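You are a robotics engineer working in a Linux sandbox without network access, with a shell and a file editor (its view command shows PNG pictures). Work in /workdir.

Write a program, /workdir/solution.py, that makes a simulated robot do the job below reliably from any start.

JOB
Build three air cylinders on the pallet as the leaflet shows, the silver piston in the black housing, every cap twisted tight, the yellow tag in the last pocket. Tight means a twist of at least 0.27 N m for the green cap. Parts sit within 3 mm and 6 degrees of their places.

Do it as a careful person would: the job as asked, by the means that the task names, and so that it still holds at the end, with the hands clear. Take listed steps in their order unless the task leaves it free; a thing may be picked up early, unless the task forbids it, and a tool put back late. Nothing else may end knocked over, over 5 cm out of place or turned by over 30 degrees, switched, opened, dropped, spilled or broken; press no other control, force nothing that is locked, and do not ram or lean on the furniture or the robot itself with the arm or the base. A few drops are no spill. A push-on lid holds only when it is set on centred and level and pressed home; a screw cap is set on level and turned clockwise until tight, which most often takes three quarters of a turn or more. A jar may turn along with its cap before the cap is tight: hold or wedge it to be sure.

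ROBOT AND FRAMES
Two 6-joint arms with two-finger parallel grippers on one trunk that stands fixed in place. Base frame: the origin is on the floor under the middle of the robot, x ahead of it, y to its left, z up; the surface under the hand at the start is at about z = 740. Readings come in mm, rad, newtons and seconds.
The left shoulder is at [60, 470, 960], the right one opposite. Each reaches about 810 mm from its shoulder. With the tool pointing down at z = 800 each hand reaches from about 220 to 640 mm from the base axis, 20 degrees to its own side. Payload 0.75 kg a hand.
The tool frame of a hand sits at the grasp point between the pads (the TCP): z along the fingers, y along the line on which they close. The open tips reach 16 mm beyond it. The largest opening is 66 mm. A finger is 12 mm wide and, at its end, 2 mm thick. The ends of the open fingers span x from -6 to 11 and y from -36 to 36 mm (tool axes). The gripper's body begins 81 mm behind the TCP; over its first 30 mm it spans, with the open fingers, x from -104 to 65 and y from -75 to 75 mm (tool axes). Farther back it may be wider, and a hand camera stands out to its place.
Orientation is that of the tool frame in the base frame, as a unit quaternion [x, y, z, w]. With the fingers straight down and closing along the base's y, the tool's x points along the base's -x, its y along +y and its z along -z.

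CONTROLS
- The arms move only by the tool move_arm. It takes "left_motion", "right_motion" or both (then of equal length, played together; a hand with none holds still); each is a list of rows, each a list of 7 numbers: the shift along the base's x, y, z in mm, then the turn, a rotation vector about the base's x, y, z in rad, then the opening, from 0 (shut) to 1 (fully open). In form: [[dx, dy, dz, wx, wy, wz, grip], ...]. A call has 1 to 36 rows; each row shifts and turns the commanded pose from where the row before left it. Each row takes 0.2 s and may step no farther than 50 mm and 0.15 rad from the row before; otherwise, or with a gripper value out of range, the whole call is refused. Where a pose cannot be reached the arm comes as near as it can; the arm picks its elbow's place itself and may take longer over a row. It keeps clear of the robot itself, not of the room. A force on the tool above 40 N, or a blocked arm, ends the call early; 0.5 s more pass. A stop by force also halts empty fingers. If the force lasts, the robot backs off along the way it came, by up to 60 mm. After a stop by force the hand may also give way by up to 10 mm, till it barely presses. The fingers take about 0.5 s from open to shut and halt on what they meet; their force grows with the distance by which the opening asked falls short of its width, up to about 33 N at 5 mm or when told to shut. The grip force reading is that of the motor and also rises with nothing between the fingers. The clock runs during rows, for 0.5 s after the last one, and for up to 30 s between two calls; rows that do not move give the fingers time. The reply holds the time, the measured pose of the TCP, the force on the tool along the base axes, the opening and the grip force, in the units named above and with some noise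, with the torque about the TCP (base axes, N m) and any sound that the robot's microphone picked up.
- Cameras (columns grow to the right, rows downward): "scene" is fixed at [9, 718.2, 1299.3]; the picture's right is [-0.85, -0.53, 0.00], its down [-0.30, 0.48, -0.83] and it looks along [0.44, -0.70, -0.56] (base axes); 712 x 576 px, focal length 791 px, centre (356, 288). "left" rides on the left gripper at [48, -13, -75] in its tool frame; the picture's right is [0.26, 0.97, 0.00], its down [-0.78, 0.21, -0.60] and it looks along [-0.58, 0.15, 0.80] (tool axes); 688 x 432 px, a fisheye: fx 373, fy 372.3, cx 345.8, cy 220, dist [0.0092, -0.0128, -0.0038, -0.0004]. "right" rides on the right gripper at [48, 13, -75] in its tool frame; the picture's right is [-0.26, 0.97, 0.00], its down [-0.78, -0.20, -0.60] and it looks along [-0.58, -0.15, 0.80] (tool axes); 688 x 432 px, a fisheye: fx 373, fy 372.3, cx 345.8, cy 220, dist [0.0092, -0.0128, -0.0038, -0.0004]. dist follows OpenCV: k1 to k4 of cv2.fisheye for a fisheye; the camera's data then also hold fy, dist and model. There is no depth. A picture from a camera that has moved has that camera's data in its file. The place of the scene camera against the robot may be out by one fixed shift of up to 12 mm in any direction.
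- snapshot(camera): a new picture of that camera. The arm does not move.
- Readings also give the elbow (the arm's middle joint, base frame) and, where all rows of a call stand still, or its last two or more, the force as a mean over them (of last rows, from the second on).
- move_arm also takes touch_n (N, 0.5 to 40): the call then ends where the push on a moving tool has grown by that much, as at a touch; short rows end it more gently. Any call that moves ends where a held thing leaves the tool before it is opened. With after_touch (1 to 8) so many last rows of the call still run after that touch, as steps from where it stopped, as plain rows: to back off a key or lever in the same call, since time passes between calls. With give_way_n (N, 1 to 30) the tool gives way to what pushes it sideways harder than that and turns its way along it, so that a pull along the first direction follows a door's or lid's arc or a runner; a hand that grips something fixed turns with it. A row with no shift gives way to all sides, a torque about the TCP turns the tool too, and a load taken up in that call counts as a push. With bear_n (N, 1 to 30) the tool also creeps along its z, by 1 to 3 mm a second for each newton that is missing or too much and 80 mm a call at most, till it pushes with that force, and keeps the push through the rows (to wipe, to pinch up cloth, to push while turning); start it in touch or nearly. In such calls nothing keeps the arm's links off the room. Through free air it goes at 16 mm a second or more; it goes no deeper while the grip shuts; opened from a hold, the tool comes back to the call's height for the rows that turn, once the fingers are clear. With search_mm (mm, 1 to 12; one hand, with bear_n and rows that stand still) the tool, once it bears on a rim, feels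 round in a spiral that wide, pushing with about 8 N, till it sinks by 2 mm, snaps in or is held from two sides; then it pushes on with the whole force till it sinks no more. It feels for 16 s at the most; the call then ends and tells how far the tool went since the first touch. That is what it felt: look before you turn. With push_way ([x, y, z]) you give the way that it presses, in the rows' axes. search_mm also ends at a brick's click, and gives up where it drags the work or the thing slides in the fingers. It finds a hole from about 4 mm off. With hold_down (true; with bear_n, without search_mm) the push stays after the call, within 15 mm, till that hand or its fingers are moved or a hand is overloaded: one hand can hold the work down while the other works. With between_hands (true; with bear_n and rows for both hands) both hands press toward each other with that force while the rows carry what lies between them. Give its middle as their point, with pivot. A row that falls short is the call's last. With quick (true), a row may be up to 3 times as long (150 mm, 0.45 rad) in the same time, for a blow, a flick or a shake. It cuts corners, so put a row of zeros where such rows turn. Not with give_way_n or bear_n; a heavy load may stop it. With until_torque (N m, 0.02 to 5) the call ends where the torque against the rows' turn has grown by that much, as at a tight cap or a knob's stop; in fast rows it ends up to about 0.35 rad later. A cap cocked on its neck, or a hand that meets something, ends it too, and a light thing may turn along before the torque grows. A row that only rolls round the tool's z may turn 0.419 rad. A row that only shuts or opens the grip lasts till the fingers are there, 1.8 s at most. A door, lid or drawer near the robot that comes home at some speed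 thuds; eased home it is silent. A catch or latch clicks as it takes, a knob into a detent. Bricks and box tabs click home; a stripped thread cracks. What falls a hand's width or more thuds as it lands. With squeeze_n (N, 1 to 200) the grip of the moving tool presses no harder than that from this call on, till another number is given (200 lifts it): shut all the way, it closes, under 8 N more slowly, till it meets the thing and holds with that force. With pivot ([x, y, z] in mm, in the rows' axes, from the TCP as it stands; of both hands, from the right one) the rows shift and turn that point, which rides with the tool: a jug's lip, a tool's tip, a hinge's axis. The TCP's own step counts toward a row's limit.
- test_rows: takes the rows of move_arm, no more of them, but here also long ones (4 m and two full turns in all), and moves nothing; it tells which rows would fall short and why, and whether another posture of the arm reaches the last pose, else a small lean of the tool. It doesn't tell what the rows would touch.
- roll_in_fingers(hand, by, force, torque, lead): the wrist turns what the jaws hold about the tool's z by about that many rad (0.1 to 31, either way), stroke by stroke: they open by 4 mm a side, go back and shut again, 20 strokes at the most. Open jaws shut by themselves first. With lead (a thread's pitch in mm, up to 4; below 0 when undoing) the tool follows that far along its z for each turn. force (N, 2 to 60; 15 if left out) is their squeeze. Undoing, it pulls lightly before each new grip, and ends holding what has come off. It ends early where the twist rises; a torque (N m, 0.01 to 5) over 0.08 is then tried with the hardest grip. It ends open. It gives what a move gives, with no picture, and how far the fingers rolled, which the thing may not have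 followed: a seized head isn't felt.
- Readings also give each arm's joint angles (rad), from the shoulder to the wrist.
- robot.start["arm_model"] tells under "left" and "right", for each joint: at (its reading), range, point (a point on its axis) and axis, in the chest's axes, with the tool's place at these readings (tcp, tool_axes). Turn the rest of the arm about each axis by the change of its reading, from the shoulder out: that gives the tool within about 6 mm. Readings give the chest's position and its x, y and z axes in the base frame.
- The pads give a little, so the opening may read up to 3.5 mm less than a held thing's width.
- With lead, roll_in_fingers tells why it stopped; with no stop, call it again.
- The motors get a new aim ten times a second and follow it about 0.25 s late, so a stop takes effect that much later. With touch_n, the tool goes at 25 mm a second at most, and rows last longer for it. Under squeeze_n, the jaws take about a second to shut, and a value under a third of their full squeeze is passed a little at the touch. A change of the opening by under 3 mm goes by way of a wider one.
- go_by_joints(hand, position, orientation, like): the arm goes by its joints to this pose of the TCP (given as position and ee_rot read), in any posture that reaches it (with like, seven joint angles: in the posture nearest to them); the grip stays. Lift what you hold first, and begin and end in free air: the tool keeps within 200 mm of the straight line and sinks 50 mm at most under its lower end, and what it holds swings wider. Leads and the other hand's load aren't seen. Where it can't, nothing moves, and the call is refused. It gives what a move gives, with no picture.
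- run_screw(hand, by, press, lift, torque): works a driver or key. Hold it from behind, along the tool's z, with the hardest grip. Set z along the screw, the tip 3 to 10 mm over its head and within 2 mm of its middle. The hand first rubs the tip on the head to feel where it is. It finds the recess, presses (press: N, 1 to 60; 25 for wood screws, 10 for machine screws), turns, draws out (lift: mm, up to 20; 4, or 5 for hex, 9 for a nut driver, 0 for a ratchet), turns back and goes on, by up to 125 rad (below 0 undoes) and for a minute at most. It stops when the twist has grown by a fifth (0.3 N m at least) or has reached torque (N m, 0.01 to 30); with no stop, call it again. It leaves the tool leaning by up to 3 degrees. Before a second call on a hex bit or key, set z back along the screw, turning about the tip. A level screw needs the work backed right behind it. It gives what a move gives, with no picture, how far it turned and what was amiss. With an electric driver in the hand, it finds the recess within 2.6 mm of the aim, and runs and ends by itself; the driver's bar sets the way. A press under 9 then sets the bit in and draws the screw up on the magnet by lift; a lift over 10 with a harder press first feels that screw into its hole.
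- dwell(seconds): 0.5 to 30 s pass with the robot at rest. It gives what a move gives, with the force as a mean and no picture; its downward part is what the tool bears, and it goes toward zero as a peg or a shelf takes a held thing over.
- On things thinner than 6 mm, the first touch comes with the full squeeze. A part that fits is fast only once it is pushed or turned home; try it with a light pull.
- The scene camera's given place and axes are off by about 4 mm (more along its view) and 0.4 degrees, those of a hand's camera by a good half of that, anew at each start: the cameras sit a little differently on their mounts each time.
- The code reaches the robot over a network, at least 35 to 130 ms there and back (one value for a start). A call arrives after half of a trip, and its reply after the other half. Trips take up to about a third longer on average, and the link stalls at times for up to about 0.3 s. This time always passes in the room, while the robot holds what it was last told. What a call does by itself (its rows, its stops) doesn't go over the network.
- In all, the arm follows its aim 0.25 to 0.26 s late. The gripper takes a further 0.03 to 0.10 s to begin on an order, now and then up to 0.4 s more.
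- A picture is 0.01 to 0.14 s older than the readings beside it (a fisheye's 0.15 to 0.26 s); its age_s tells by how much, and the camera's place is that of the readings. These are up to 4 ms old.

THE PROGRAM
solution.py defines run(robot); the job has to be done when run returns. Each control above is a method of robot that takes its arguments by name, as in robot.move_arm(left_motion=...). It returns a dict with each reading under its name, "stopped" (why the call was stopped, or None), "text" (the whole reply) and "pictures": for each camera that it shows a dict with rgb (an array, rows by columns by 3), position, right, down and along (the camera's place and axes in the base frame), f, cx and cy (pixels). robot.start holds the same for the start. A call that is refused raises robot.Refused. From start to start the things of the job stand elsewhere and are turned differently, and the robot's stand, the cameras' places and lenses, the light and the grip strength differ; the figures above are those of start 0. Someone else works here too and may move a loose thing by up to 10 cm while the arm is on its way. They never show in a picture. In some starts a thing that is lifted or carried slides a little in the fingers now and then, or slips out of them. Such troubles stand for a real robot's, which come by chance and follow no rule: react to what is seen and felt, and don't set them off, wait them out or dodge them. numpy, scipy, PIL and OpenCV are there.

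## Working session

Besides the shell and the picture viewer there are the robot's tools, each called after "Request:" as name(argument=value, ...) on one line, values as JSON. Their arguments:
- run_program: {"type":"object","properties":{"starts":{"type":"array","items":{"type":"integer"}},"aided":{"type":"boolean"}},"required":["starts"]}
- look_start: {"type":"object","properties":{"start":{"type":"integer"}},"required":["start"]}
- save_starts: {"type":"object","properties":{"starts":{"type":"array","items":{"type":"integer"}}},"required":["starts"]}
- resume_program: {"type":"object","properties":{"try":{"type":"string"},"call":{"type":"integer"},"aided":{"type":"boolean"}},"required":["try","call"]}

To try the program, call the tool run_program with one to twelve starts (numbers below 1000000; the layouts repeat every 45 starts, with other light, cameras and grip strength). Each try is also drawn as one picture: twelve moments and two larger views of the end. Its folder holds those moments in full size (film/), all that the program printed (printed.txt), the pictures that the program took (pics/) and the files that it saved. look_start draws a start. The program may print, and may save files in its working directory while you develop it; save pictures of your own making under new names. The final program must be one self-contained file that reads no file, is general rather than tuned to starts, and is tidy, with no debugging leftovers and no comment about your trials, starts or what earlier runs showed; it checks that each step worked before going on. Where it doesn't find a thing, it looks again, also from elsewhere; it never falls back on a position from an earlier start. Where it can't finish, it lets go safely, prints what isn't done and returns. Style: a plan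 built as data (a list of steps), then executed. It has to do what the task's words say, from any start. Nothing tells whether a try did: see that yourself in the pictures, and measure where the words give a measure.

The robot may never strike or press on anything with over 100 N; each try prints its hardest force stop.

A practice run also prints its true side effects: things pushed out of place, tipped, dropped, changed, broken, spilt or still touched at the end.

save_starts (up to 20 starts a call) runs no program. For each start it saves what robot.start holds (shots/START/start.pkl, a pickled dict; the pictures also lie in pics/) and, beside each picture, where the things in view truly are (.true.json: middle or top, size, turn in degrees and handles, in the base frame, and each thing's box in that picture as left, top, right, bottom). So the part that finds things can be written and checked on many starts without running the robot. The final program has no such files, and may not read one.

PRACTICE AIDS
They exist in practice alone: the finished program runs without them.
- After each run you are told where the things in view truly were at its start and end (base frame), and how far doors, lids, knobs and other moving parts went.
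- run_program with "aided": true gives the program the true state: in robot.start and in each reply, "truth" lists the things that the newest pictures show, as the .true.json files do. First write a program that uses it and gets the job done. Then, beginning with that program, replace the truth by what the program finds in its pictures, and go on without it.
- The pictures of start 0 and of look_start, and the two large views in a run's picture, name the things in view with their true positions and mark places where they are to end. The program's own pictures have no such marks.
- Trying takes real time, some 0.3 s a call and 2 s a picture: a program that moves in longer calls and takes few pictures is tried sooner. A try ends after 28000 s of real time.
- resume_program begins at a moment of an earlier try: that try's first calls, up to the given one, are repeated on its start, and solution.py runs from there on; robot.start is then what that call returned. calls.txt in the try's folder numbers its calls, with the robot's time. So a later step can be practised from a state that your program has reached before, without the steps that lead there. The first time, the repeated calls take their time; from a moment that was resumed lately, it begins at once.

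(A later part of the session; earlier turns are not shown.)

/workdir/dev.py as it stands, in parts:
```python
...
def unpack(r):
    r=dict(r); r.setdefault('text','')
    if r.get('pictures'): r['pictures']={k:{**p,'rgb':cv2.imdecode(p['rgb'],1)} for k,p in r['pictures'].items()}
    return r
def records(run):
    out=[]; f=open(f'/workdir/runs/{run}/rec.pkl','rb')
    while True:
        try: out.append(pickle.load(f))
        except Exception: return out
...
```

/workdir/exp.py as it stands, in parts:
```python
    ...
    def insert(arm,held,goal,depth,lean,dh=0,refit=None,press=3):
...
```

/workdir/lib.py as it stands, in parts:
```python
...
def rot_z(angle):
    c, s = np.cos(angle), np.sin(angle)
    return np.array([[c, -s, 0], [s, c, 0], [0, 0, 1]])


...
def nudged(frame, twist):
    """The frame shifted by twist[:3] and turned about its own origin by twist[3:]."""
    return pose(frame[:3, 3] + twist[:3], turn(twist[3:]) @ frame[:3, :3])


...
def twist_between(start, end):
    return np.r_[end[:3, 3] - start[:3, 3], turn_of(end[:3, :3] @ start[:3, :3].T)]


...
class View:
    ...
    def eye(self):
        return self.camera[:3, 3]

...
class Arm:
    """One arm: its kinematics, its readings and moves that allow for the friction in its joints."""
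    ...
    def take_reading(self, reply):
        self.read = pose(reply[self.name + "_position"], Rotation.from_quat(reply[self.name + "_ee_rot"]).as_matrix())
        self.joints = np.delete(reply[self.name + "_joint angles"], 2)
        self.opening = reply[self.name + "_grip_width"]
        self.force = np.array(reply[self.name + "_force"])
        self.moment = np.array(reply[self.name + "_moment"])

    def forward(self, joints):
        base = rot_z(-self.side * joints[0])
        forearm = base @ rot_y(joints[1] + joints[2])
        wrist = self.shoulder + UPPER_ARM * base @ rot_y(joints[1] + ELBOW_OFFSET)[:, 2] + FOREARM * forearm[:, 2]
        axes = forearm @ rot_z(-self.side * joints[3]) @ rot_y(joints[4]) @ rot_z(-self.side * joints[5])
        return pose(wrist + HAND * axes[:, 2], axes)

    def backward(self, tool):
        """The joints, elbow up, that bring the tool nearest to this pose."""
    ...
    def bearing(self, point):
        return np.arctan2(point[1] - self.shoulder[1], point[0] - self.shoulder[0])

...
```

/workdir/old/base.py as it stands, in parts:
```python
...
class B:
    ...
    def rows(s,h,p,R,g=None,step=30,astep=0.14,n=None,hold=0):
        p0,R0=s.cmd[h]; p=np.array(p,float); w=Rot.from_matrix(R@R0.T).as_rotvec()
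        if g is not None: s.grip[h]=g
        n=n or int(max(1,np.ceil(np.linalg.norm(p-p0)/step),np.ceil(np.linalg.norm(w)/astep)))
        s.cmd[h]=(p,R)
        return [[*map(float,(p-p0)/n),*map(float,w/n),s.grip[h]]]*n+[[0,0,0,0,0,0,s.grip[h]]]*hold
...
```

Request:
run_program(starts=[11,56,101,146,191,236], aided=true)

```text
start 11: the program ran to its end; ended at 151 s after 122 calls; force stops 4, the hardest at 50 N; side effects: none; picture: runs/014_start11/film.png
truly, at the start (base frame, mm): assembly pallet middle [430.0, 10.0, 757.0], turned -90.0 degrees; red housing middle [329.0, -8.0, 752.0], turned 13.0 degrees; black piston middle [387.0, -200.0, 750.0], turned 124.0 degrees; bronze spring middle [541.0, 112.0, 748.0], turned 105.0 degrees; black housing middle [229.0, -65.0, 752.0], turned -88.0 degrees; silver piston middle [456.0, -130.0, 764.0], turned 48.0 degrees; bronze spring middle [562.0, -35.0, 748.0], turned 103.0 degrees; silver housing middle [265.0, 58.0, 752.0], turned -74.0 degrees; black piston middle [525.0, -48.0, 750.0], turned -96.0 degrees; bronze spring middle [306.0, 112.0, 748.0], turned 174.0 degrees; yellow data tag middle [253.0, 171.0, 749.0], turned -92.0 degrees; green cap middle [329.0, 176.0, 765.0], turned -86.0 degrees; green cap middle [401.0, 181.0, 765.0], turned -86.0 degrees; green cap middle [473.0, 187.0, 765.0], turned -86.0 degrees; cap holder middle [401.0, 181.0, 752.0], turned -86.0 degrees; red t-shirt middle [483.0, 368.0, 764.0]
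truly, at the end (base frame, mm): assembly pallet middle [429.0, 10.0, 757.0], turned -89.0 degrees; red housing middle [463.0, 71.0, 783.0], turned 39.0 degrees; black piston middle [387.0, -200.0, 750.0], turned 124.0 degrees; bronze spring middle [541.0, 112.0, 748.0], turned 105.0 degrees; black housing middle [229.0, -65.0, 752.0], turned -88.0 degrees; silver piston middle [456.0, -130.0, 764.0], turned 48.0 degrees; bronze spring middle [562.0, -35.0, 748.0], turned 103.0 degrees; silver housing middle [265.0, 58.0, 752.0], turned -74.0 degrees; black piston middle [525.0, -48.0, 750.0], turned -96.0 degrees; bronze spring middle [306.0, 112.0, 748.0], turned 174.0 degrees; yellow data tag middle [253.0, 171.0, 749.0], turned -92.0 degrees; green cap middle [463.0, 71.0, 796.0], turned -60.0 degrees; green cap middle [401.0, 181.0, 765.0], turned -86.0 degrees; green cap middle [472.0, 187.0, 765.0], turned -86.0 degrees; cap holder middle [401.0, 181.0, 752.0], turned -86.0 degrees; piston holder middle [406.0, -139.0, 750.0], turned -92.0 degrees

start 56: the program ran to its end; ended at 129 s after 106 calls; force stops 4, the hardest at 54 N; side effects: none; picture: runs/014_start56/film.png
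truly, at the start (base frame, mm): assembly pallet middle [430.0, 10.0, 757.0], turned -90.0 degrees; red housing middle [329.0, -8.0, 752.0], turned 13.0 degrees; black piston middle [387.0, -200.0, 750.0], turned 124.0 degrees; bronze spring middle [541.0, 112.0, 748.0], turned 105.0 degrees; black housing middle [229.0, -64.0, 752.0], turned -88.0 degrees; silver piston middle [456.0, -130.0, 764.0], turned 48.0 degrees; bronze spring middle [562.0, -35.0, 748.0], turned 103.0 degrees; silver housing middle [265.0, 58.0, 752.0], turned -74.0 degrees; black piston middle [525.0, -48.0, 750.0], turned -96.0 degrees; bronze spring middle [306.0, 112.0, 748.0], turned 174.0 degrees; yellow data tag middle [253.0, 171.0, 749.0], turned -92.0 degrees; green cap middle [329.0, 176.0, 765.0], turned -86.0 degrees; green cap middle [401.0, 181.0, 765.0], turned -86.0 degrees; green cap middle [473.0, 187.0, 765.0], turned -86.0 degrees; piston holder middle [406.0, -139.0, 750.0], turned -92.0 degrees; cap holder middle [401.0, 181.0, 752.0], turned -86.0 degrees
truly, at the end (base frame, mm): assembly pallet middle [430.0, 10.0, 757.0], turned -90.0 degrees; red housing middle [465.0, 70.0, 783.0], turned -3.0 degrees; black piston middle [387.0, -200.0, 750.0], turned 124.0 degrees; bronze spring middle [541.0, 112.0, 748.0], turned 105.0 degrees; black housing middle [229.0, -64.0, 752.0], turned -88.0 degrees; silver piston middle [456.0, -130.0, 764.0], turned 48.0 degrees; bronze spring middle [562.0, -35.0, 748.0], turned 103.0 degrees; silver housing middle [265.0, 58.0, 752.0], turned -74.0 degrees; black piston middle [525.0, -48.0, 750.0], turned -96.0 degrees; bronze spring middle [306.0, 112.0, 748.0], turned 174.0 degrees; yellow data tag middle [253.0, 171.0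, 749.0], turned -92.0 degrees; green cap middle [465.0, 70.0, 796.0], turned -73.0 degrees; green cap middle [401.0, 181.0, 765.0], turned -86.0 degrees; green cap middle [473.0, 187.0, 765.0], turned -86.0 degrees; cap holder middle [401.0, 181.0, 752.0], turned -86.0 degrees; piston holder middle [406.0, -139.0, 750.0], turned -92.0 degrees

start 101: the program ran to its end; ended at 130 s after 110 calls; force stops 4, the hardest at 57 N; side effects: none; picture: runs/014_start101/film.png
truly, at the start (base frame, mm): assembly pallet middle [430.0, 10.0, 757.0], turned -90.0 degrees; red housing middle [329.0, -8.0, 752.0], turned 13.0 degrees; black piston middle [387.0, -200.0, 750.0], turned 124.0 degrees; bronze spring middle [541.0, 112.0, 748.0], turned 105.0 degrees; black housing middle [229.0, -65.0, 752.0], turned -88.0 degrees; silver piston middle [456.0, -130.0, 764.0], turned 48.0 degrees; bronze spring middle [562.0, -35.0, 748.0], turned 103.0 degrees; silver housing middle [265.0, 58.0, 752.0], turned -74.0 degrees; black piston middle [525.0, -48.0, 750.0], turned -96.0 degrees; bronze spring middle [306.0, 112.0, 748.0], turned 174.0 degrees; yellow data tag middle [253.0, 171.0, 749.0], turned -92.0 degrees; green cap middle [329.0, 176.0, 765.0], turned -86.0 degrees; green cap middle [401.0, 181.0, 765.0], turned -86.0 degrees; green cap middle [473.0, 187.0, 765.0], turned -86.0 degrees; piston holder middle [406.0, -139.0, 750.0], turned -92.0 degrees; cap holder middle [401.0, 181.0, 752.0], turned -86.0 degrees
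truly, at the end (base frame, mm): assembly pallet middle [428.0, -8.0, 757.0], turned -97.0 degrees; red housing middle [470.0, 39.0, 793.0], turned -110.0 degrees; black piston middle [387.0, -200.0, 750.0], turned 124.0 degrees; bronze spring middle [541.0, 112.0, 748.0], turned 105.0 degrees; black housing middle [229.0, -65.0, 752.0], turned -88.0 degrees; silver piston middle [456.0, -130.0, 764.0], turned 48.0 degrees; bronze spring middle [562.0, -35.0, 748.0], turned 103.0 degrees; silver housing middle [265.0, 58.0, 752.0], turned -74.0 degrees; black piston middle [525.0, -48.0, 750.0], turned -96.0 degrees; bronze spring middle [306.0, 112.0, 748.0], turned 174.0 degrees; yellow data tag middle [253.0, 171.0, 749.0], turned -92.0 degrees; green cap middle [481.0, 34.0, 795.0], turned -122.0 degrees; green cap middle [401.0, 181.0, 765.0], turned -86.0 degrees; green cap middle [472.0, 187.0, 765.0], turned -86.0 degrees; cap holder middle [401.0, 181.0, 752.0], turned -86.0 degrees; piston holder middle [406.0, -139.0, 750.0], turned -92.0 degrees

start 146: the program ran to its end; ended at 137 s after 113 calls; force stops 4, the hardest at 57 N; side effects: none; picture: runs/014_start146/film.png
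truly, at the start (base frame, mm): assembly pallet middle [430.0, 10.0, 757.0], turned -90.0 degrees; red housing middle [329.0, -8.0, 752.0], turned 13.0 degrees; black piston middle [387.0, -200.0, 750.0], turned 124.0 degrees; bronze spring middle [541.0, 112.0, 748.0], turned 105.0 degrees; black housing middle [229.0, -64.0, 752.0], turned -88.0 degrees; silver piston middle [456.0, -130.0, 764.0], turned 48.0 degrees; bronze spring middle [562.0, -35.0, 748.0], turned 103.0 degrees; silver housing middle [265.0, 58.0, 752.0], turned -74.0 degrees; black piston middle [525.0, -48.0, 750.0], turned -96.0 degrees; bronze spring middle [306.0, 112.0, 748.0], turned 174.0 degrees; yellow data tag middle [253.0, 171.0, 749.0], turned -92.0 degrees; green cap middle [329.0, 176.0, 765.0], turned -86.0 degrees; green cap middle [401.0, 181.0, 765.0], turned -86.0 degrees; green cap middle [473.0, 187.0, 765.0], turned -86.0 degrees; piston holder middle [406.0, -139.0, 750.0], turned -92.0 degrees; cap holder middle [401.0, 181.0, 752.0], turned -86.0 degrees
truly, at the end (base frame, mm): assembly pallet middle [428.0, 7.0, 757.0], turned -90.0 degrees; red housing middle [462.0, 67.0, 783.0], turned -7.0 degrees; black piston middle [387.0, -200.0, 750.0], turned 124.0 degrees; black housing middle [229.0, -64.0, 752.0], turned -88.0 degrees; silver piston middle [456.0, -130.0, 764.0], turned 48.0 degrees; bronze spring middle [562.0, -35.0, 748.0], turned 103.0 degrees; silver housing middle [265.0, 58.0, 752.0], turned -74.0 degrees; black piston middle [525.0, -48.0, 750.0], turned -96.0 degrees; bronze spring middle [306.0, 112.0, 748.0], turned 174.0 degrees; yellow data tag middle [253.0, 171.0, 749.0], turned -92.0 degrees; green cap middle [462.0, 67.0,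 796.0], turned -64.0 degrees; green cap middle [401.0, 181.0, 765.0], turned -86.0 degrees; green cap middle [473.0, 187.0, 765.0], turned -86.0 degrees; cap holder middle [401.0, 181.0, 752.0], turned -86.0 degrees; piston holder middle [406.0, -139.0, 750.0], turned -92.0 degrees; leaflet middle [740.0, 48.0, 873.0], turned -95.0 degrees

start 191: the program ran to its end; ended at 159 s after 124 calls; force stops 4, the hardest at 55 N; side effects: none; picture: runs/014_start191/film.png
truly, at the start (base frame, mm): assembly pallet middle [430.0, 10.0, 757.0], turned -90.0 degrees; red housing middle [329.0, -8.0, 752.0], turned 13.0 degrees; black piston middle [387.0, -200.0, 750.0], turned 124.0 degrees; bronze spring middle [541.0, 112.0, 748.0], turned 105.0 degrees; black housing middle [229.0, -64.0, 752.0], turned -88.0 degrees; silver piston middle [456.0, -130.0, 764.0], turned 48.0 degrees; bronze spring middle [562.0, -35.0, 748.0], turned 103.0 degrees; silver housing middle [265.0, 58.0, 752.0], turned -74.0 degrees; black piston middle [525.0, -48.0, 750.0], turned -96.0 degrees; bronze spring middle [306.0, 112.0, 748.0], turned 174.0 degrees; yellow data tag middle [253.0, 171.0, 749.0], turned -92.0 degrees; green cap middle [329.0, 176.0, 765.0], turned -86.0 degrees; green cap middle [401.0, 181.0, 765.0], turned -86.0 degrees; green cap middle [473.0, 187.0, 765.0], turned -86.0 degrees; piston holder middle [406.0, -139.0, 750.0], turned -92.0 degrees; cap holder middle [401.0, 181.0, 752.0], turned -86.0 degrees
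truly, at the end (base frame, mm): assembly pallet middle [401.0, -29.0, 757.0], turned -90.0 degrees; red housing middle [436.0, 29.0, 783.0], turned 66.0 degrees; black piston middle [387.0, -200.0, 750.0], turned 124.0 degrees; bronze spring middle [541.0, 112.0, 748.0], turned 105.0 degrees; black housing middle [229.0, -64.0, 752.0], turned -88.0 degrees; silver piston middle [455.0, -132.0, 764.0], turned 49.0 degrees; bronze spring middle [562.0, -35.0, 748.0], turned 103.0 degrees; silver housing middle [265.0, 58.0, 752.0], turned -74.0 degrees; black piston middle [525.0, -48.0, 750.0], turned -96.0 degrees; bronze spring middle [306.0, 112.0, 748.0], turned 174.0 degrees; yellow data tag middle [253.0, 171.0, 749.0], turned -92.0 degrees; green cap middle [436.0, 29.0, 796.0], turned -31.0 degrees; green cap middle [401.0, 181.0, 765.0], turned -86.0 degrees; green cap middle [473.0, 187.0, 765.0], turned -86.0 degrees; cap holder middle [401.0, 181.0, 752.0], turned -86.0 degrees; piston holder middle [405.0, -141.0, 750.0], turned -91.0 degrees

start 236: the program ran to its end; ended at 149 s after 116 calls; force stops 4, the hardest at 61 N; side effects: none; picture: runs/014_start236/film.png
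truly, at the start (base frame, mm): assembly pallet middle [430.0, 10.0, 757.0], turned -90.0 degrees; red housing middle [329.0, -8.0, 752.0], turned 13.0 degrees; black piston middle [387.0, -200.0, 750.0], turned 124.0 degrees; bronze spring middle [541.0, 112.0, 748.0], turned 105.0 degrees; black housing middle [229.0, -65.0, 752.0], turned -88.0 degrees; silver piston middle [456.0, -130.0, 764.0], turned 48.0 degrees; bronze spring middle [562.0, -35.0, 748.0], turned 103.0 degrees; silver housing middle [265.0, 58.0, 752.0], turned -74.0 degrees; black piston middle [525.0, -48.0, 750.0], turned -96.0 degrees; bronze spring middle [306.0, 112.0, 748.0], turned 174.0 degrees; yellow data tag middle [253.0, 171.0, 749.0], turned -92.0 degrees; green cap middle [329.0, 176.0, 765.0], turned -86.0 degrees; green cap middle [401.0, 181.0, 765.0], turned -86.0 degrees; green cap middle [473.0, 187.0, 765.0], turned -86.0 degrees; cap holder middle [401.0, 181.0, 752.0], turned -86.0 degrees; piston holder middle [406.0, -139.0, 750.0], turned -92.0 degrees
truly, at the end (base frame, mm): assembly pallet middle [397.0, -36.0, 757.0], turned -90.0 degrees; red housing middle [433.0, 23.0, 783.0], turned 25.0 degrees; bronze spring middle [541.0, 112.0, 748.0], turned 105.0 degrees; black housing middle [229.0, -65.0, 752.0], turned -88.0 degrees; bronze spring middle [562.0, -35.0, 748.0], turned 103.0 degrees; silver housing middle [265.0, 58.0, 752.0], turned -74.0 degrees; black piston middle [525.0, -48.0, 750.0], turned -96.0 degrees; bronze spring middle [306.0, 112.0, 748.0], turned 174.0 degrees; yellow data tag middle [253.0, 171.0, 749.0], turned -92.0 degrees; green cap middle [433.0, 23.0, 796.0], turned -52.0 degrees; green cap middle [401.0, 181.0, 765.0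], turned -86.0 degrees; green cap middle [473.0, 187.0, 765.0], turned -86.0 degrees; cap holder middle [401.0, 181.0, 752.0], turned -86.0 degrees; piston holder middle [404.0, -147.0, 750.0], turned -90.0 degrees; red t-shirt middle [483.0, 368.0, 764.0]; leaflet middle [740.0, 48.0, 873.0], turned -95.0 degrees
```

```bash
cd /workdir; for s in 11 56 101 146 191 236; do echo == $s; sed -n '/yaws/,$p' runs/014_start$s/log.txt | grep -a 'MODE\|pressed\|twist\|THETA\|shift\|error\|eased' | cut -c1-230 | head -18; done
```

```text
== 11
64 pressed 6 0 left tip [464.68  69.6  798.47] hl [-8.4   0.24] w 38.3 33.5 F [ 2.4 -3.  14.9] M [-0.12 -0.06  0.  ] None
   shift [-1.02  1.31 -3.77]
65 twist left tip [464.7   69.88 798.07] hl [-30.18   0.07] w 38.3 33.2 F [ 0.  -1.3 16.4] M [0.09 0.06 0.07] None
   shift [-0.93  1.72 -4.17]
      THETA 21.0 housing [464.0, 69.0, 783.0] 29.0 0 pallet [430.0, 10.0, 757.0] -90.0
67 twist left tip [463.76  69.97 797.89] hl [-51.39   0.14] w 38.5 33.4 F [ 4.4 -3.8 16.4] M [0.11 0.02 0.16] None
   shift [-1.79  1.92 -4.36]
      THETA 39.0 housing [464.0, 70.0, 783.0] 26.0 0 pallet [430.0, 10.0, 757.0] -90.0
69 eased left tip [464.07  70.26 799.39] hl [-51.54   0.15] w 38.5 32.9 F [ 6.  -6.1 -0.8] M [ 0.04  0.2  -0.03] None
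   shift [-1.48  2.22 -2.86]
      THETA 39.0 housing [464.0, 70.0, 783.0] 26.0 0 pallet [430.0, 10.0, 757.0] -90.0
MODE grip left 0 0
error [ 0.06 -0.18  0.03]
79 pressed 16 0 left tip [463.73  71.15 797.8 ] hl [-29.6   -0.15] w 38.8 33.1 F [-3.4  4.2  0.4] M [-0.17 -0.09 -0.02] stopped in row 5 (left hand): the force on the tool passed its limit at 40 N (the readings are from after the 
   shift [-0.33  0.71 -1.79]
      THETA 39.0 housing [464.0, 70.0, 783.0] 26.0 0 pallet [430.0, 10.0, 757.0] -90.0
error [-0.4   0.39  0.66]
91 pressed 22 0 left tip [463.36  71.06 797.89] hl [-29.82  -0.04] w 38.3 32.7 F [-5.4  4.5  0.6] M [-0.13 -0.09 -0.02] stopped in row 4 (left hand): the force on the tool passed its limit at 45 N (the readings are from after the 
== 56
63 pressed 6 0 left tip [464.43  70.12 797.42] hl [-8.45  0.22] w 38.4 33.6 F [-4.6  4.6 17.4] M [-0.17 -0.05  0.06] None
   shift [-0.07  0.04 -0.21]
64 twist left tip [464.22  69.94 797.54] hl [-29.39   0.24] w 38.4 32.9 F [-5.7  5.1 17.4] M [ 0.   -0.23  0.14] None
   shift [-0.11  0.08 -0.1 ]
      THETA 5.0 housing [464.0, 70.0, 783.0] 14.0 0 pallet [430.0, 10.0, 757.0] -90.0
66 twist left tip [464.2   69.67 797.32] hl [-51.19   0.46] w 38.4 33.0 F [ 2.2 -2.1 17.5] M [0.16 0.11 0.17] None
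   shift [ 0.13 -0.05 -0.31]
      THETA 10.0 housing [464.0, 70.0, 783.0] -3.0 0 pallet [430.0, 10.0, 757.0] -90.0
68 eased left tip [464.27  69.66 797.6 ] hl [-51.55   0.67] w 38.4 32.7 F [ 0.2 -0.1  1. ] M [ 0.04 -0.28 -0.02] None
   shift [ 0.21 -0.06 -0.02]
      THETA 10.0 housing [465.0, 70.0, 783.0] -3.0 0 pallet [430.0, 10.0, 757.0] -90.0
MODE tips left 0 0
error [-0.87 -0.5   1.93]
80 pressed 16 0 left tip [464.05  69.96 802.12] hl [-29.4    0.23] w 31.7 0.0 F [ 4.6 -4.5  2.8] M [ 0.2   0.07 -0.02] stopped in row 4 (left hand): the force on the tool passed its limit at 40 N (the readings are from after the s
   shift [ 0.1  -0.01 -0.11]
      THETA 10.0 housing [465.0, 70.0, 783.0] -3.0 0 pallet [430.0, 10.0, 757.0] -90.0
error [ 0.41 -0.47  1.91]
88 pressed 22 0 left tip [465.86  69.46 802.12] hl [-29.52   0.23] w 31.7 0.0 F [ 6.3 -5.5  2.9] M [0.24 0.06 0.01] stopped in row 4 (left hand): the force on the tool passed its limit at 44 N (the readings are from after the stop
== 101
59 pressed 6 0 left tip [465.32  68.2  797.52] hl [-8.6   0.25] w 39.0 20.9 F [ 6.4 -8.  17.7] M [0.18 0.07 0.02] None
   shift [-0.4   0.57 -2.5 ]
60 twist left tip [463.45  69.1  797.36] hl [-29.42  -0.09] w 39.0 20.9 F [ 0.9 -2.3 18. ] M [0.47 0.07 0.18] None
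   shift [-2.14  1.59 -2.68]
      THETA 2.0 housing [464.0, 69.0, 783.0] 11.0 1 pallet [430.0, 10.0, 757.0] -90.0
62 twist left tip [463.49  69.86 797.67] hl [-51.46  -0.04] w 39.0 20.9 F [-8.4  8.1 18.4] M [ 0.23 -0.27  0.14] None
   shift [-1.95  2.46 -2.38]
      THETA 2.0 housing [464.0, 70.0, 784.0] -11.0 2 pallet [430.0, 10.0, 757.0] -90.0
64 eased left tip [463.12  69.66 798.79] hl [-51.46  -0.19] w 39.0 20.6 F [-7.8  7.9 -0.5] M [-0.14 -0.09 -0.01] None
   shift [-2.32  2.26 -1.27]
      THETA 2.0 housing [464.0, 70.0, 783.0] -11.0 0 pallet [430.0, 10.0, 757.0] -90.0
MODE grip left 0 10
error [ 0.36 -0.11  0.15]
74 pressed 16 10 left tip [476.06  84.51 800.01] hl [-31.96   1.4 ] w 38.6 21.1 F [-8.3  9.8  0.1] M [-0.08 -0.19 -0.05] stopped in row 4 (left hand): the force on the tool passed its limit at 45 N (the readings are from after the
   shift [12.29 14.25  0.65]
      THETA 3.0 housing [477.0, 85.0, 783.0] -14.0 0 pallet [440.0, 26.0, 757.0] -91.0
error [ 0.28 -0.49  1.95]
84 pressed 22 10 left tip [482.48  90.42 802.56] hl [-30.92   1.19] w 0.0 0.1 F [0.2 1.4 1.9] M [0.21 0.1  0.  ] stopped in row 4 (left hand): the force on the tool passed its limit at 42 N (the readings are from after the stop); 
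== 146
65 pressed 6 0 left tip [465.69  68.41 797.41] hl [-8.91  0.13] w 38.5 22.3 F [-6.9  7.1 18.8] M [-0.41  0.02  0.05] None
   shift [-0.13  0.15 -0.4 ]
66 twist left tip [466.29  68.75 797.3 ] hl [-29.16   0.18] w 38.5 23.1 F [ 6.9 -6.6 21.2] M [-0.03  0.43  0.21] None
   shift [ 0.52  0.52 -0.49]
      THETA -1.0 housing [466.0, 69.0, 783.0] 8.0 0 pallet [430.0, 10.0, 757.0] -90.0
68 twist left tip [466.22  68.88 797.45] hl [-51.16   0.58] w 38.5 22.8 F [-3.6  3.3 19.2] M [-0.18  0.09  0.19] None
   shift [ 0.5   0.66 -0.3 ]
      THETA 0.0 housing [466.0, 69.0, 783.0] -13.0 0 pallet [430.0, 10.0, 757.0] -90.0
70 eased left tip [466.24  69.01 797.95] hl [-51.31   0.53] w 38.5 23.2 F [-0.1 -1.   2.9] M [-0.19 -0.05 -0.02] None
   shift [0.51 0.79 0.2 ]
      THETA 0.0 housing [465.0, 69.0, 783.0] -10.0 0 pallet [430.0, 10.0, 757.0] -90.0
MODE tips left 0 -8
error [ 0.8  -0.07  1.69]
80 pressed 16 -8 left tip [462.65  65.29 803.85] hl [-27.05  -1.07] w 34.1 0.0 F [-1.8  2.7  0.8] M [-0.01  0.07 -0.02] stopped in row 5 (left hand): the force on the tool passed its limit at 50 N (the readings are from after the 
   shift [-3.32 -3.28  1.44]
      THETA -3.0 housing [463.0, 67.0, 783.0] -9.0 0 pallet [428.0, 7.0, 757.0] -90.0
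error [ 1.28 -0.98  1.57]
88 pressed 22 -8 left tip [463.61  64.92 803.18] hl [-28.61  -0.3 ] w 31.7 0.1 F [-4.6  5.1 -0.1] M [-0.08  0.   -0.04] stopped in row 4 (left hand): the force on the tool passed its limit at 40 N (the readings are from after the 
== 191
61 pressed 6 0 left tip [465.41  69.73 798.6 ] hl [-8.2  -0.24] w 38.6 25.6 F [ 5.9 -6.  16.1] M [ 0.14  0.1  -0.01] None
   shift [-0.2  -0.23 -0.6 ]
62 twist left tip [465.13  70.07 797.98] hl [-29.97  -0.11] w 38.6 25.6 F [ 2.7 -1.6 14.5] M [-0.11  0.1   0.07] None
   shift [-0.39  0.36 -1.21]
      THETA 19.0 housing [465.0, 70.0, 783.0] 28.0 0 pallet [430.0, 10.0, 757.0] -90.0
64 twist left tip [464.79  70.41 797.79] hl [-51.5   -0.22] w 38.6 25.9 F [-1.1 -1.1 15.7] M [-0.02 -0.18  0.06] None
   shift [-0.53  0.9  -1.39]
      THETA 38.0 housing [465.0, 71.0, 783.0] 25.0 0 pallet [430.0, 10.0, 757.0] -90.0
66 eased left tip [464.81  70.52 798.2 ] hl [-51.91  -0.21] w 38.6 25.3 F [ 12.7 -12.7   0.1] M [0.19 0.22 0.05] None
   shift [-0.51  1.02 -0.99]
      THETA 38.0 housing [465.0, 71.0, 783.0] 25.0 0 pallet [430.0, 10.0, 757.0] -90.0
MODE grip right 28 0
error [-1.8  -0.68 -1.05]
84 pressed 16 0 right tip [455.78  41.09 778.44] hl [70.55 20.31] w 0.0 20.3 F [ 1.2 -0.2 18.9] M [-0.17  0.19  0.02] stopped in row 5 (right hand): the force on the tool passed its limit at 53 N (the readings are from after the s
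   shift [ -7.39 -30.27 -21.07]
      THETA 38.0 housing [455.0, 75.0, 783.0] 69.0 0 pallet [421.0, 14.0, 757.0] -89.0
error [1.12 0.91 4.66]
98 pressed 22 0 right tip [453.91  73.16 805.49] hl [70.21 26.48] w 0.1 0.1 F [4.9 5.  1.2] M [-0.05  0.23 -0.01] stopped in row 5 (right hand): the force on the tool passed its limit at 55 N (the readings are from after the stop)
== 236
64 pressed 6 0 left tip [465.2   69.84 798.01] hl [-8.74  0.4 ] w 38.4 32.3 F [ 8.3 -7.6 18.9] M [0.17 0.28 0.  ] None
   shift [ 0.03 -0.03 -0.31]
65 twist left tip [464.97  69.82 798.02] hl [-29.92   0.37] w 38.4 32.5 F [ 9.  -9.4 17.6] M [0.15 0.27 0.04] None
   shift [-0.06  0.18 -0.3 ]
      THETA 21.0 housing [465.0, 70.0, 783.0] 29.0 0 pallet [430.0, 10.0, 757.0] -90.0
67 twist left tip [464.36  69.81 797.92] hl [-51.59   0.32] w 38.4 32.5 F [ 9.  -9.8 17.5] M [0.22 0.22 0.16] None
   shift [-0.44  0.36 -0.39]
      THETA 42.0 housing [464.0, 70.0, 783.0] 28.0 0 pallet [430.0, 10.0, 757.0] -90.0
69 eased left tip [464.03  70.7  798.73] hl [-51.49   0.01] w 38.4 31.9 F [ 5.3 -5.9 -1.1] M [ 0.09  0.08 -0.01] None
   shift [-0.78  1.24  0.43]
      THETA 41.0 housing [464.0, 71.0, 783.0] 28.0 0 pallet [430.0, 10.0, 757.0] -90.0
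MODE tips right 28 0
error [0.97 0.74 2.05]
82 pressed 16 0 right tip [459.88  68.25 806.26] hl [68.77 24.49] w 31.1 0.1 F [-10.6 -14.6   1.4] M [-0.25  0.09  0.04] stopped in row 4 (right hand): the force on the tool passed its limit at 50 N (the readings are from after th
   shift [-7.   -9.56  1.04]
      THETA 41.0 housing [456.0, 61.0, 783.0] 28.0 0 pallet [423.0, 1.0, 757.0] -89.0
error [0.91 1.29 2.02]
91 pressed 22 0 right tip [460.51  71.88 804.59] hl [67.12 25.8 ] w 31.1 0.1 F [-0.7  0.3  0.9] M [ 0.06  0.01 -0.01] stopped in row 4 (right hand): the force on the tool passed its limit at 50 N (the readings are from after the s
```

```bash
cd /workdir; cat > /tmp/k.py <<'EOF'
import sys; sys.path.insert(0,'/workdir')
import dev,numpy as np,types
from lib import *
for run in ['014_start11','014_start56','014_start236','014_start191','010_start11']:
  R=dev.records(run); st=dev.unpack(R[0][2]); rob=types.SimpleNamespace(start=st)
  for name in('left','right'):
    a=Arm(rob,name); cmd=a.read.copy(); X=[];Y=[];Q=[]
    for n,(nm,k,r) in enumerate(R[1:],1):
        if nm!='move_arm' or name+'_motion' not in k: continue
        if r['stopped']: break
        for row in k[name+'_motion']: cmd=nudged(cmd,np.array(row[:6]))
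        a.take_reading(r); q=a.backward(a.read); qc=a.backward(cmd)
        J=np.stack([twist_between(a.forward(q),a.forward(q+1e-5*e))/1e-5 for e in np.eye(6)],1); J[:3]/=1000
        X.append(qc-q); Y.append(-J.T@np.r_[a.force,a.moment]); Q.append(q)
    X,Y,Q=map(np.array,(X,Y,Q)); out=[]
    for j in range(6):
        A=np.c_[X[:,j],np.ones(len(X))]; c=np.linalg.lstsq(A,Y[:,j],rcond=None)[0]; out.append(f'{c[0]:6.1f} off {c[1]:5.2f} sd {np.std(Y[:,j]-A@c):.2f} rng {np.ptp(Y[:,j]):.2f}')
    print(run,name,len(X)); print('   '+'\n   '.join(out))
EOF
python /tmp/k.py
```

```text
014_start11 left 42
      8.8 off -0.05 sd 0.26 rng 0.93
    168.0 off  0.73 sd 1.50 rng 12.86
    103.6 off  2.05 sd 1.75 rng 8.93
     -3.5 off -0.05 sd 0.10 rng 0.49
     10.7 off  0.02 sd 0.95 rng 4.55
      3.0 off -0.03 sd 0.04 rng 0.25
014_start11 right 5
    -25.2 off  0.14 sd 0.12 rng 0.39
     23.3 off -0.37 sd 1.06 rng 2.97
    188.7 off  1.18 sd 1.72 rng 6.91
     -4.7 off -0.08 sd 0.10 rng 0.29
    -87.6 off -1.06 sd 1.61 rng 4.50
     -0.2 off -0.01 sd 0.02 rng 0.07
014_start56 left 43
     -6.4 off  0.04 sd 0.29 rng 1.60
    145.6 off  0.67 sd 1.46 rng 13.26
     40.9 off  1.60 sd 1.82 rng 9.26
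     -0.8 off  0.00 sd 0.12 rng 0.48
     38.3 off -0.03 sd 1.14 rng 5.06
      2.8 off -0.03 sd 0.04 rng 0.24
014_start56 right 5
    -77.0 off  0.45 sd 0.25 rng 0.88
    -66.7 off -0.33 sd 0.49 rng 1.56
    216.3 off -0.15 sd 1.17 rng 7.07
     -7.8 off -0.19 sd 0.03 rng 0.16
   -177.2 off -2.63 sd 1.24 rng 4.45
      4.1 off -0.05 sd 0.02 rng 0.12
014_start236 left 39
    -27.0 off  0.16 sd 0.23 rng 1.01
    182.3 off -0.15 sd 1.72 rng 15.10
     32.8 off  1.48 sd 2.56 rng 12.04
     -0.9 off -0.01 sd 0.09 rng 0.41
      7.7 off  0.17 sd 1.04 rng 4.77
      3.0 off -0.04 sd 0.03 rng 0.25
014_start236 right 11
    -18.3 off  0.11 sd 0.33 rng 1.24
     82.4 off -0.63 sd 1.30 rng 6.07
    100.1 off -0.13 sd 2.09 rng 7.26
     -0.5 off  0.01 sd 0.06 rng 0.22
    -50.6 off -1.56 sd 1.49 rng 5.00
      0.9 off -0.02 sd 0.03 rng 0.10
014_start191 left 36
      9.7 off -0.04 sd 0.31 rng 1.49
    156.3 off -0.06 sd 1.44 rng 13.19
    -25.0 off  0.49 sd 2.21 rng 10.68
      2.4 off  0.05 sd 0.10 rng 0.52
     28.9 off  0.09 sd 1.09 rng 5.78
      0.4 off -0.01 sd 0.05 rng 0.19
014_start191 right 16
    -51.0 off  0.36 sd 0.38 rng 1.39
    -27.0 off -0.52 sd 1.43 rng 4.96
     65.7 off  0.52 sd 3.00 rng 8.35
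     -7.7 off -0.14 sd 0.10 rng 0.35
     12.2 off  0.10 sd 2.29 rng 6.69
      1.3 off  0.01 sd 0.03 rng 0.12
010_start11 left 37
    -34.6 off  0.05 sd 0.26 rng 0.99
     95.9 off  0.08 sd 1.07 rng 6.53
     83.4 off  1.31 sd 1.55 rng 6.31
      3.1 off  0.01 sd 0.09 rng 0.37
     -2.6 off -0.10 sd 1.04 rng 4.42
      2.3 off -0.03 sd 0.04 rng 0.15
010_start11 right 24
     -1.7 off -0.07 sd 0.35 rng 1.25
    106.1 off -0.40 sd 1.05 rng 8.15
     50.6 off  1.24 sd 1.99 rng 7.01
      1.0 off  0.02 sd 0.08 rng 0.31
     -5.8 off  0.05 sd 1.21 rng 4.35
     -0.4 off  0.02 sd 0.06 rng 0.18
```

```bash
cd /workdir; cat > /tmp/k.py <<'EOF'
import sys; sys.path.insert(0,'/workdir')
import dev,numpy as np,types
from lib import *
np.set_printoptions(precision=1,suppress=True,linewidth=220)
for run in ['014_start11','014_start56','014_start236','014_start191','014_start146']:
  R=dev.records(run); st=dev.unpack(R[0][2]); rob=types.SimpleNamespace(start=st); print(run)
  for name in('left',):
    a=Arm(rob,name); cmd=a.read.copy(); rows=[]
    for n,(nm,k,r) in enumerate(R[1:],1):
        if nm!='move_arm' or name+'_motion' not in k: continue
        if r['stopped']: print(n,r['stopped']); break
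        for row in k[name+'_motion']: cmd=nudged(cmd,np.array(row[:6]))
        a.take_reading(r); q=a.backward(a.read); qc=a.backward(cmd)
        J=np.stack([twist_between(a.forward(q),a.forward(q+1e-5*e))/1e-5 for e in np.eye(6)],1); J[:3]/=1000
        rows.append((n,1000*(qc-q),-J.T@np.r_[a.force,a.moment],a.force,(cmd[:3,3]-a.read[:3,3])))
    for r in rows[-13:]:
        print(r[0],'dq',r[1],'tau',np.round(r[2],2).tolist(),'F',r[3],'dx',r[4])
    print('lever z',J[2],'radial',rot_z(a.bearing(a.read[:3,3]))[:,0]@J[:3]*1000)
EOF
python /tmp/k.py
```

```text
014_start11
79 stopped in row 5 (left hand): the force on the tool passed its limit at 40 N (the readings are from after the stop); the commanded pose is now the measured one
58 dq [  0.6  -4.9 -27.7   0.7  19.1  -3.1] tau [0.16, -0.61, -0.4, 0.02, -0.12, 0.0] F [ 0.   0.4 -0.9] dx [ 2.5 -3.2 11. ]
59 dq [  0.7  -4.9 -25.2  -1.3  19.6  -0.9] tau [-0.1, 0.38, 1.52, -0.07, 1.25, 0.0] F [ 5.1 -5.3 -0.7] dx [ 2.2 -2.4 10.3]
61 dq [  0.1  22.7 -22.3  -0.7  18.6  -2. ] tau [0.12, 3.43, -0.36, -0.0, -2.02, -0.03] F [-8.1  8.3  8.4] dx [-0.7  0.8 -6.5]
64 dq [ 1.2 33.2 -5.3 -0.4 17.6 -0.8] tau [-0.25, 9.24, 5.54, -0.07, 0.93, -0.0] F [ 2.4 -3.  14.9] dx [ -5.5   4.7 -17.4]
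65 dq [ 3.  29.   1.6 -4.8 10.8 -1.9] tau [-0.46, 9.45, 4.97, -0.14, 0.13, -0.07] F [ 0.  -1.3 16.4] dx [ -5.6   4.5 -17. ]
67 dq [  4.1  28.9   1.  -10.8   7.9 -13.3] tau [0.4, 10.17, 6.31, 0.11, 1.12, -0.16] F [ 4.4 -3.8 16.4] dx [ -4.7   4.3 -16.8]
69 dq [  6.4  -9.1 -12.  -16.    3.6  11. ] tau [-0.07, 0.62, 1.91, -0.12, 1.54, 0.03] F [ 6.  -6.1 -0.8] dx [ 2.2 -3.1  8.8]
70 dq [  5.6  -9.9 -14.1 -13.3   7.8   9.4] tau [0.44, 1.29, 3.25, 0.06, 2.52, -0.0] F [10.2 -9.1 -0.9] dx [ 2.1 -3.   9.9]
71 dq [  6.1 -25.5 -24.3 -17.4  10.7   7. ] tau [0.07, -2.69, -0.73, -0.04, 0.81, -0.03] F [ 2.1 -2.  -5.7] dx [ 4.4 -4.6 22.1]
74 dq [  3.5   4.9 -10.9  -8.6  10.2   3.9] tau [-0.22, 0.74, -0.39, -0.15, -0.83, -0.02] F [-3.1  2.5  2.2] dx [-0.2 -0.3  0.5]
76 dq [  2.6  10.8 -15.8  -3.9  12.6  -0.9] tau [-0.34, 1.95, 1.3, -0.2, 0.2, -0.03] F [ 1.  -1.9  3.3] dx [-0.4 -0.6 -1.6]
77 dq [  2.6  11.5 -18.5  -6.9  12.2   0.6] tau [-0.19, 1.54, 0.95, -0.07, 0.07, -0.01] F [ 0.7 -1.2  2.7] dx [ 0.5 -0.7 -1.2]
78 dq [  2.5  11.5 -19.5  -6.9  13.2   0.5] tau [-0.3, 3.71, 2.61, -0.14, 0.62, 0.01] F [ 2.6 -3.3  5.8] dx [ 0.6 -0.7 -0.9]
lever z [ 0.  -0.6 -0.3 -0.  -0.   0. ] radial [  -0.  -145.6 -270.2   -1.1 -199.8    0. ]
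014_start56
80 stopped in row 4 (left hand): the force on the tool passed its limit at 40 N (the readings are from after the stop); the commanded pose is now the measured one
60 dq [ -0.7  19.  -19.4   2.6  10.7  -1.1] tau [-0.18, 4.53, 2.41, -0.06, -0.07, 0.01] F [ 0.7 -1.1  8.2] dx [ 0.2 -0.3 -5.2]
63 dq [  0.4  46.2 -12.7  -1.   23.8   0.8] tau [0.08, 9.16, 3.49, -0.09, -1.07, -0.06] F [-4.6  4.6 17.4] dx [ -6.1   6.  -22.6]
64 dq [  1.9  42.5  -5.1  -5.4  15.7 -15.1] tau [-0.09, 9.01, 3.2, 0.04, -1.3, -0.14] F [-5.7  5.1 17.4] dx [ -6.    6.  -22.7]
66 dq [  3.4  38.8   1.4  -9.4  10.5 -16.2] tau [0.21, 10.3, 5.79, -0.01, 0.48, -0.17] F [ 2.2 -2.1 17.5] dx [ -6.2   6.  -22.5]
68 dq [  4.4  -4.4 -19.2 -12.3  10.5  14.2] tau [0.02, 0.78, 0.52, 0.24, 0.22, 0.03] F [ 0.2 -0.1  1. ] dx [ 2.5 -2.7  8.2]
69 dq [  5.1  -4.3 -18.6 -16.9   9.3  14.2] tau [-0.28, 0.89, 2.54, 0.05, 1.98, 0.04] F [ 7.5 -8.1 -0.9] dx [ 2.9 -2.4  8. ]
70 dq [  4.6 -22.2 -24.9 -14.   12.5   9. ] tau [-0.22, -2.39, -0.94, -0.14, 0.42, -0.02] F [ 0.4 -1.  -4.8] dx [ 4.2 -4.1 20.3]
73 dq [  4.5  10.5 -23.4  -7.5  13.2   7.8] tau [-0.03, -0.43, -2.09, -0.09, -1.89, 0.02] F [-7.2  7.1  1.2] dx [ 0.6 -2.2  0.9]
75 dq [ 4.   6.7 -6.5 -1.3  4.7  4.2] tau [0.14, 1.78, 1.31, 0.14, 0.33, 0.06] F [ 2.  -1.5  2.8] dx [-1.5 -1.3 -1.9]
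76 dq [  3.6  -5.8 -27.2  -6.5  23.    6.1] tau [0.28, 1.77, 3.72, 0.08, 2.8, -0.02] F [ 11.  -10.3  -0.2] dx [ 1.7 -2.9 11.4]
77 dq [  2.4  -7.3 -26.   -4.5  22.1   0.9] tau [0.2, 2.02, 3.88, 0.0, 2.81, -0.02] F [ 11.  -10.5   0.2] dx [ 2.  -2.8 11.9]
78 dq [  3.2  -6.1 -25.4  -5.6  19.    5.3] tau [-0.05, 0.82, 3.01, 0.06, 2.56, 0.02] F [ 9.8 -9.8 -1.6] dx [ 2.1 -3.1 11.1]
79 dq [  1.5  18.7 -30.8  -4.6  20.3  -0.1] tau [0.19, 1.38, 0.29, 0.18, -0.54, 0.01] F [-0.9  1.4  3.2] dx [ 1.1 -1.  -1.7]
lever z [ 0.  -0.6 -0.3 -0.  -0.   0. ] radial [  -0.  -143.3 -268.7   -1.3 -199.8    0. ]
014_start236
53 dq [  8.7  13.3 -11.6 -21.2  -3.5  21.5] tau [-0.21, 1.66, 0.79, 0.11, 0.04, 0.09] F [-0.5  0.1  4. ] dx [ 1.6 -2.8 -2.9]
54 dq [  7.1 -15.3  -8.4 -18.6 -14.6  19.8] tau [-0.07, -1.97, -0.71, 0.08, 0.52, 0.04] F [ 0.8 -1.  -5.9] dx [ 5.2 -5.7  8.4]
56 dq [ -0.5  27.8 -45.1  -6.7  26.3   2. ] tau [-0.04, 2.2, 1.57, -0.03, 0.36, 0.0] F [ 1.9 -2.   3.6] dx [ 3.  -0.7 -2.6]
58 dq [  2.6  19.1 -36.1 -10.7  22.6   9.2] tau [0.32, 1.95, 1.54, 0.04, 0.44, 0.0] F [ 2.8 -2.   3. ] dx [ 2.  -1.2 -0.3]
59 dq [  2.1   3.7 -45.5  -6.9  27.9   4.8] tau [0.42, -0.91, -0.81, 0.19, -0.34, -0.01] F [-0.8  1.8 -1.2] dx [ 4.2 -4.  11.3]
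61 dq [  1.6  24.9 -38.   -6.2  16.9   5. ] tau [0.13, 2.37, -0.64, -0.02, -1.95, 0.02] F [-6.4  6.7  6.7] dx [ 2.4 -2.  -3.2]
64 dq [  1.9  51.3 -30.4  -5.9  33.6   5.2] tau [0.25, 12.19, 8.29, 0.1, 1.98, 0.0] F [ 8.3 -7.6 18.9] dx [ -4.5   4.7 -20.4]
65 dq [  3.5  44.9 -17.8 -10.3  21.2  -6.1] tau [-0.14, 11.73, 8.42, -0.08, 2.36, -0.04] F [ 9.  -9.4 17.6] dx [ -4.5   4.5 -20.4]
67 dq [  3.9  37.   -2.5 -12.4   5.2 -10.7] tau [-0.17, 11.69, 8.46, -0.1, 2.4, -0.16] F [ 9.  -9.8 17.5] dx [ -4.2   4.5 -20.3]
69 dq [  5.6  -6.9 -19.4 -16.7  -1.6  10.2] tau [-0.26, 0.41, 1.71, -0.07, 1.46, 0.01] F [ 5.3 -5.9 -1.1] dx [ 4.6 -4.6  9.8]
70 dq [  5.9  -3.9 -25.2 -18.    3.9  10.7] tau [-0.04, 1.03, 2.86, 0.02, 2.3, 0.04] F [ 8.6 -8.6 -1.1] dx [ 4.7 -4.6  9.8]
71 dq [  5.  -22.7 -28.4 -16.7   5.6   9.1] tau [0.12, -2.8, -1.05, -0.05, 0.53, -0.0] F [ 1.3 -1.  -5.6] dx [ 5.9 -5.4 21.8]
74 dq [  0.9   1.5  -0.5 -19.5 -18.8  17.7] tau [0.18, -0.09, 2.57, 0.15, 1.44, 0.03] F [ 7.3 -4.8 -0.8] dx [ 4.5 -0.3  0.4]
lever z [ 0.  -0.4 -0.3 -0.  -0.   0. ] radial [  -0.   -50.4 -350.1   -1.6 -196.1    0. ]
014_start191
50 dq [  5.9 -14.4 -13.5 -18.5  -7.6  17.4] tau [-0.16, -2.35, -1.46, -0.0, 0.15, 0.01] F [-0.5  0.  -6.3] dx [ 5.8 -5.6  9.3]
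52 dq [ -1.6  19.9 -38.   -3.5  20.1  -0.1] tau [-0.43, 1.85, 1.31, -0.02, 0.27, 0.02] F [ 1.2 -2.2  3.1] dx [ 3.2 -0.9 -0.2]
54 dq [  2.6  20.1 -37.6  -9.9  20.9  -0.1] tau [0.52, 1.84, 1.16, 0.09, 0.11, 0.0] F [ 1.9 -0.6  3.2] dx [ 2.3 -1.6 -0.4]
55 dq [  0.9   5.3 -50.8  -4.2  34.4  -2.3] tau [0.02, -0.97, -0.48, 0.1, 0.1, 0.02] F [-0.2  0.3 -1.9] dx [ 4.  -3.6 12. ]
56 dq [  0.7   2.8 -52.2  -7.   34.5  -1.5] tau [-0.21, 1.41, 4.02, -0.09, 3.33, 0.0] F [ 12.4 -12.8  -1.5] dx [ 5.  -3.6 13.8]
58 dq [  3.3  29.1 -51.8  -8.8  31.9   1.6] tau [-0.26, 4.14, 3.06, 0.02, 0.83, 0.0] F [ 3.7 -4.3  6.3] dx [ 2.1 -2.3 -1.6]
61 dq [  0.9  48.1 -31.8  -7.7  35.1  -1.1] tau [-0.08, 10.3, 6.82, 0.03, 1.54, 0.01] F [ 5.9 -6.  16.1] dx [ -3.4   4.9 -18.2]
62 dq [  2.8  46.7 -31.1 -11.6  32.6  -2. ] tau [0.51, 8.77, 5.09, 0.01, 0.64, -0.07] F [ 2.7 -1.6 14.5] dx [ -3.3   4.2 -17.6]
64 dq [  4.9  37.9 -14.6 -15.9  15.1  -6.8] tau [-0.83, 9.14, 4.74, -0.2, 0.16, -0.06] F [-1.1 -1.1 15.7] dx [ -3.3   3.7 -17.4]
66 dq [  4.9  -5.8 -29.5 -17.9  12.3  12.8] tau [0.03, 2.41, 4.58, -0.03, 3.3, -0.05] F [ 12.7 -12.7   0.1] dx [ 4.8 -3.9 12.1]
67 dq [  4.7  -3.6 -33.3 -17.2  15.9  12.4] tau [-0.23, -0.46, 0.89, 0.02, 1.25, 0.02] F [ 3.5 -4.  -2.5] dx [ 4.8 -3.9 12. ]
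68 dq [  5.  -30.9 -13.9 -18.    3.8   5.4] tau [0.17, -2.14, 0.14, 0.05, 1.45, 0.02] F [ 4.6 -4.1 -5.3] dx [ 4.4 -3.5 22.1]
71 dq [ -1.7  -6.   -2.2 -22.7 -12.2  19.4] tau [-0.01, -0.47, 2.37, -0.1, 1.5, -0.06] F [ 7.1 -5.6 -2.1] dx [5.2 1.  3.3]
lever z [ 0.  -0.4 -0.3 -0.  -0.   0. ] radial [  -0.   -51.9 -351.6   -1.1 -196.3    0. ]
014_start146
80 stopped in row 5 (left hand): the force on the tool passed its limit at 50 N (the readings are from after the stop); the commanded pose is now the measured one
59 dq [  1.1   3.5 -26.7  -3.3  17.1   1.8] tau [0.69, 0.95, 0.98, 0.2, 0.4, 0.0] F [ 3.1 -1.4  1.3] dx [ 2.1 -2.1  5.9]
60 dq [  2.2   0.7 -28.1  -5.5  16.2   3.4] tau [0.17, -1.35, -2.24, 0.01, -1.54, 0.01] F [-5.9  6.3 -0.6] dx [ 2.6 -2.9  7.9]
62 dq [  0.4  29.2 -29.5  -1.7  18.    2.7] tau [-0.18, 6.61, 3.79, -0.18, 0.33, 0.02] F [ 1.8 -2.2 11.2] dx [-0.   0.2 -8.2]
65 dq [  3.4  50.3 -17.7  -7.4  22.1   5.5] tau [0.15, 9.62, 3.14, -0.22, -1.69, -0.06] F [-6.9  7.1 18.8] dx [ -5.7   5.1 -23.5]
66 dq [  6.5  41.1   0.2 -12.4   7.3 -20.2] tau [0.31, 13.34, 8.51, -0.23, 1.66, -0.21] F [ 6.9 -6.6 21.2] dx [ -6.6   4.8 -23.5]
68 dq [  8.1  39.2   4.8 -16.7   3.  -17.2] tau [0.07, 10.39, 4.41, -0.22, -0.84, -0.19] F [-3.6  3.3 19.2] dx [ -6.7   4.8 -23.7]
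70 dq [  6.1  -7.4  -8.8 -17.7  -3.9  13.7] tau [-0.47, 1.93, 1.2, -0.23, 0.31, 0.02] F [-0.1 -1.   2.9] dx [ 2.9 -3.1  7. ]
71 dq [  6.3  -7.3  -8.7 -17.7  -4.2  13.9] tau [-0.33, 0.5, 1.04, -0.17, 0.78, -0.04] F [ 2.5 -3.4 -0.1] dx [ 2.8 -3.2  6.9]
72 dq [  6.8 -22.  -30.  -14.5  10.6   7.8] tau [-0.01, -2.67, -0.94, -0.1, 0.56, 0.0] F [ 1.3 -1.3 -5.4] dx [ 4.5 -6.1 21.8]
75 dq [ -0.4  13.9 -19.9  -7.9  10.7   8.6] tau [0.06, 1.81, 1.23, 0.14, 0.2, 0.02] F [ 1.6 -1.4  3.1] dx [ 2.1  0.5 -2.1]
77 dq [  1.   17.  -33.2  -9.7  17.2   7.7] tau [-0.62, 1.87, 1.9, -0.13, 0.87, 0.04] F [ 3.1 -4.5  2.3] dx [ 3.  -1.2  0. ]
78 dq [  1.8   1.1 -36.3  -9.1  22.5   6.9] tau [0.1, -1.16, -0.71, -0.08, -0.02, -0.02] F [-0.7  0.9 -2.1] dx [ 4.  -2.9 10.1]
79 dq [  1.8  21.7 -34.5  -9.2  17.5   7. ] tau [0.11, 1.34, -1.41, -0.09, -2.18, -0.01] F [-7.5  7.7  5.1] dx [ 2.4 -1.3 -2.3]
lever z [ 0.  -0.6 -0.3 -0.  -0.   0. ] radial [  -0.  -143.4 -267.2   -1.3 -199.8    0. ]
```

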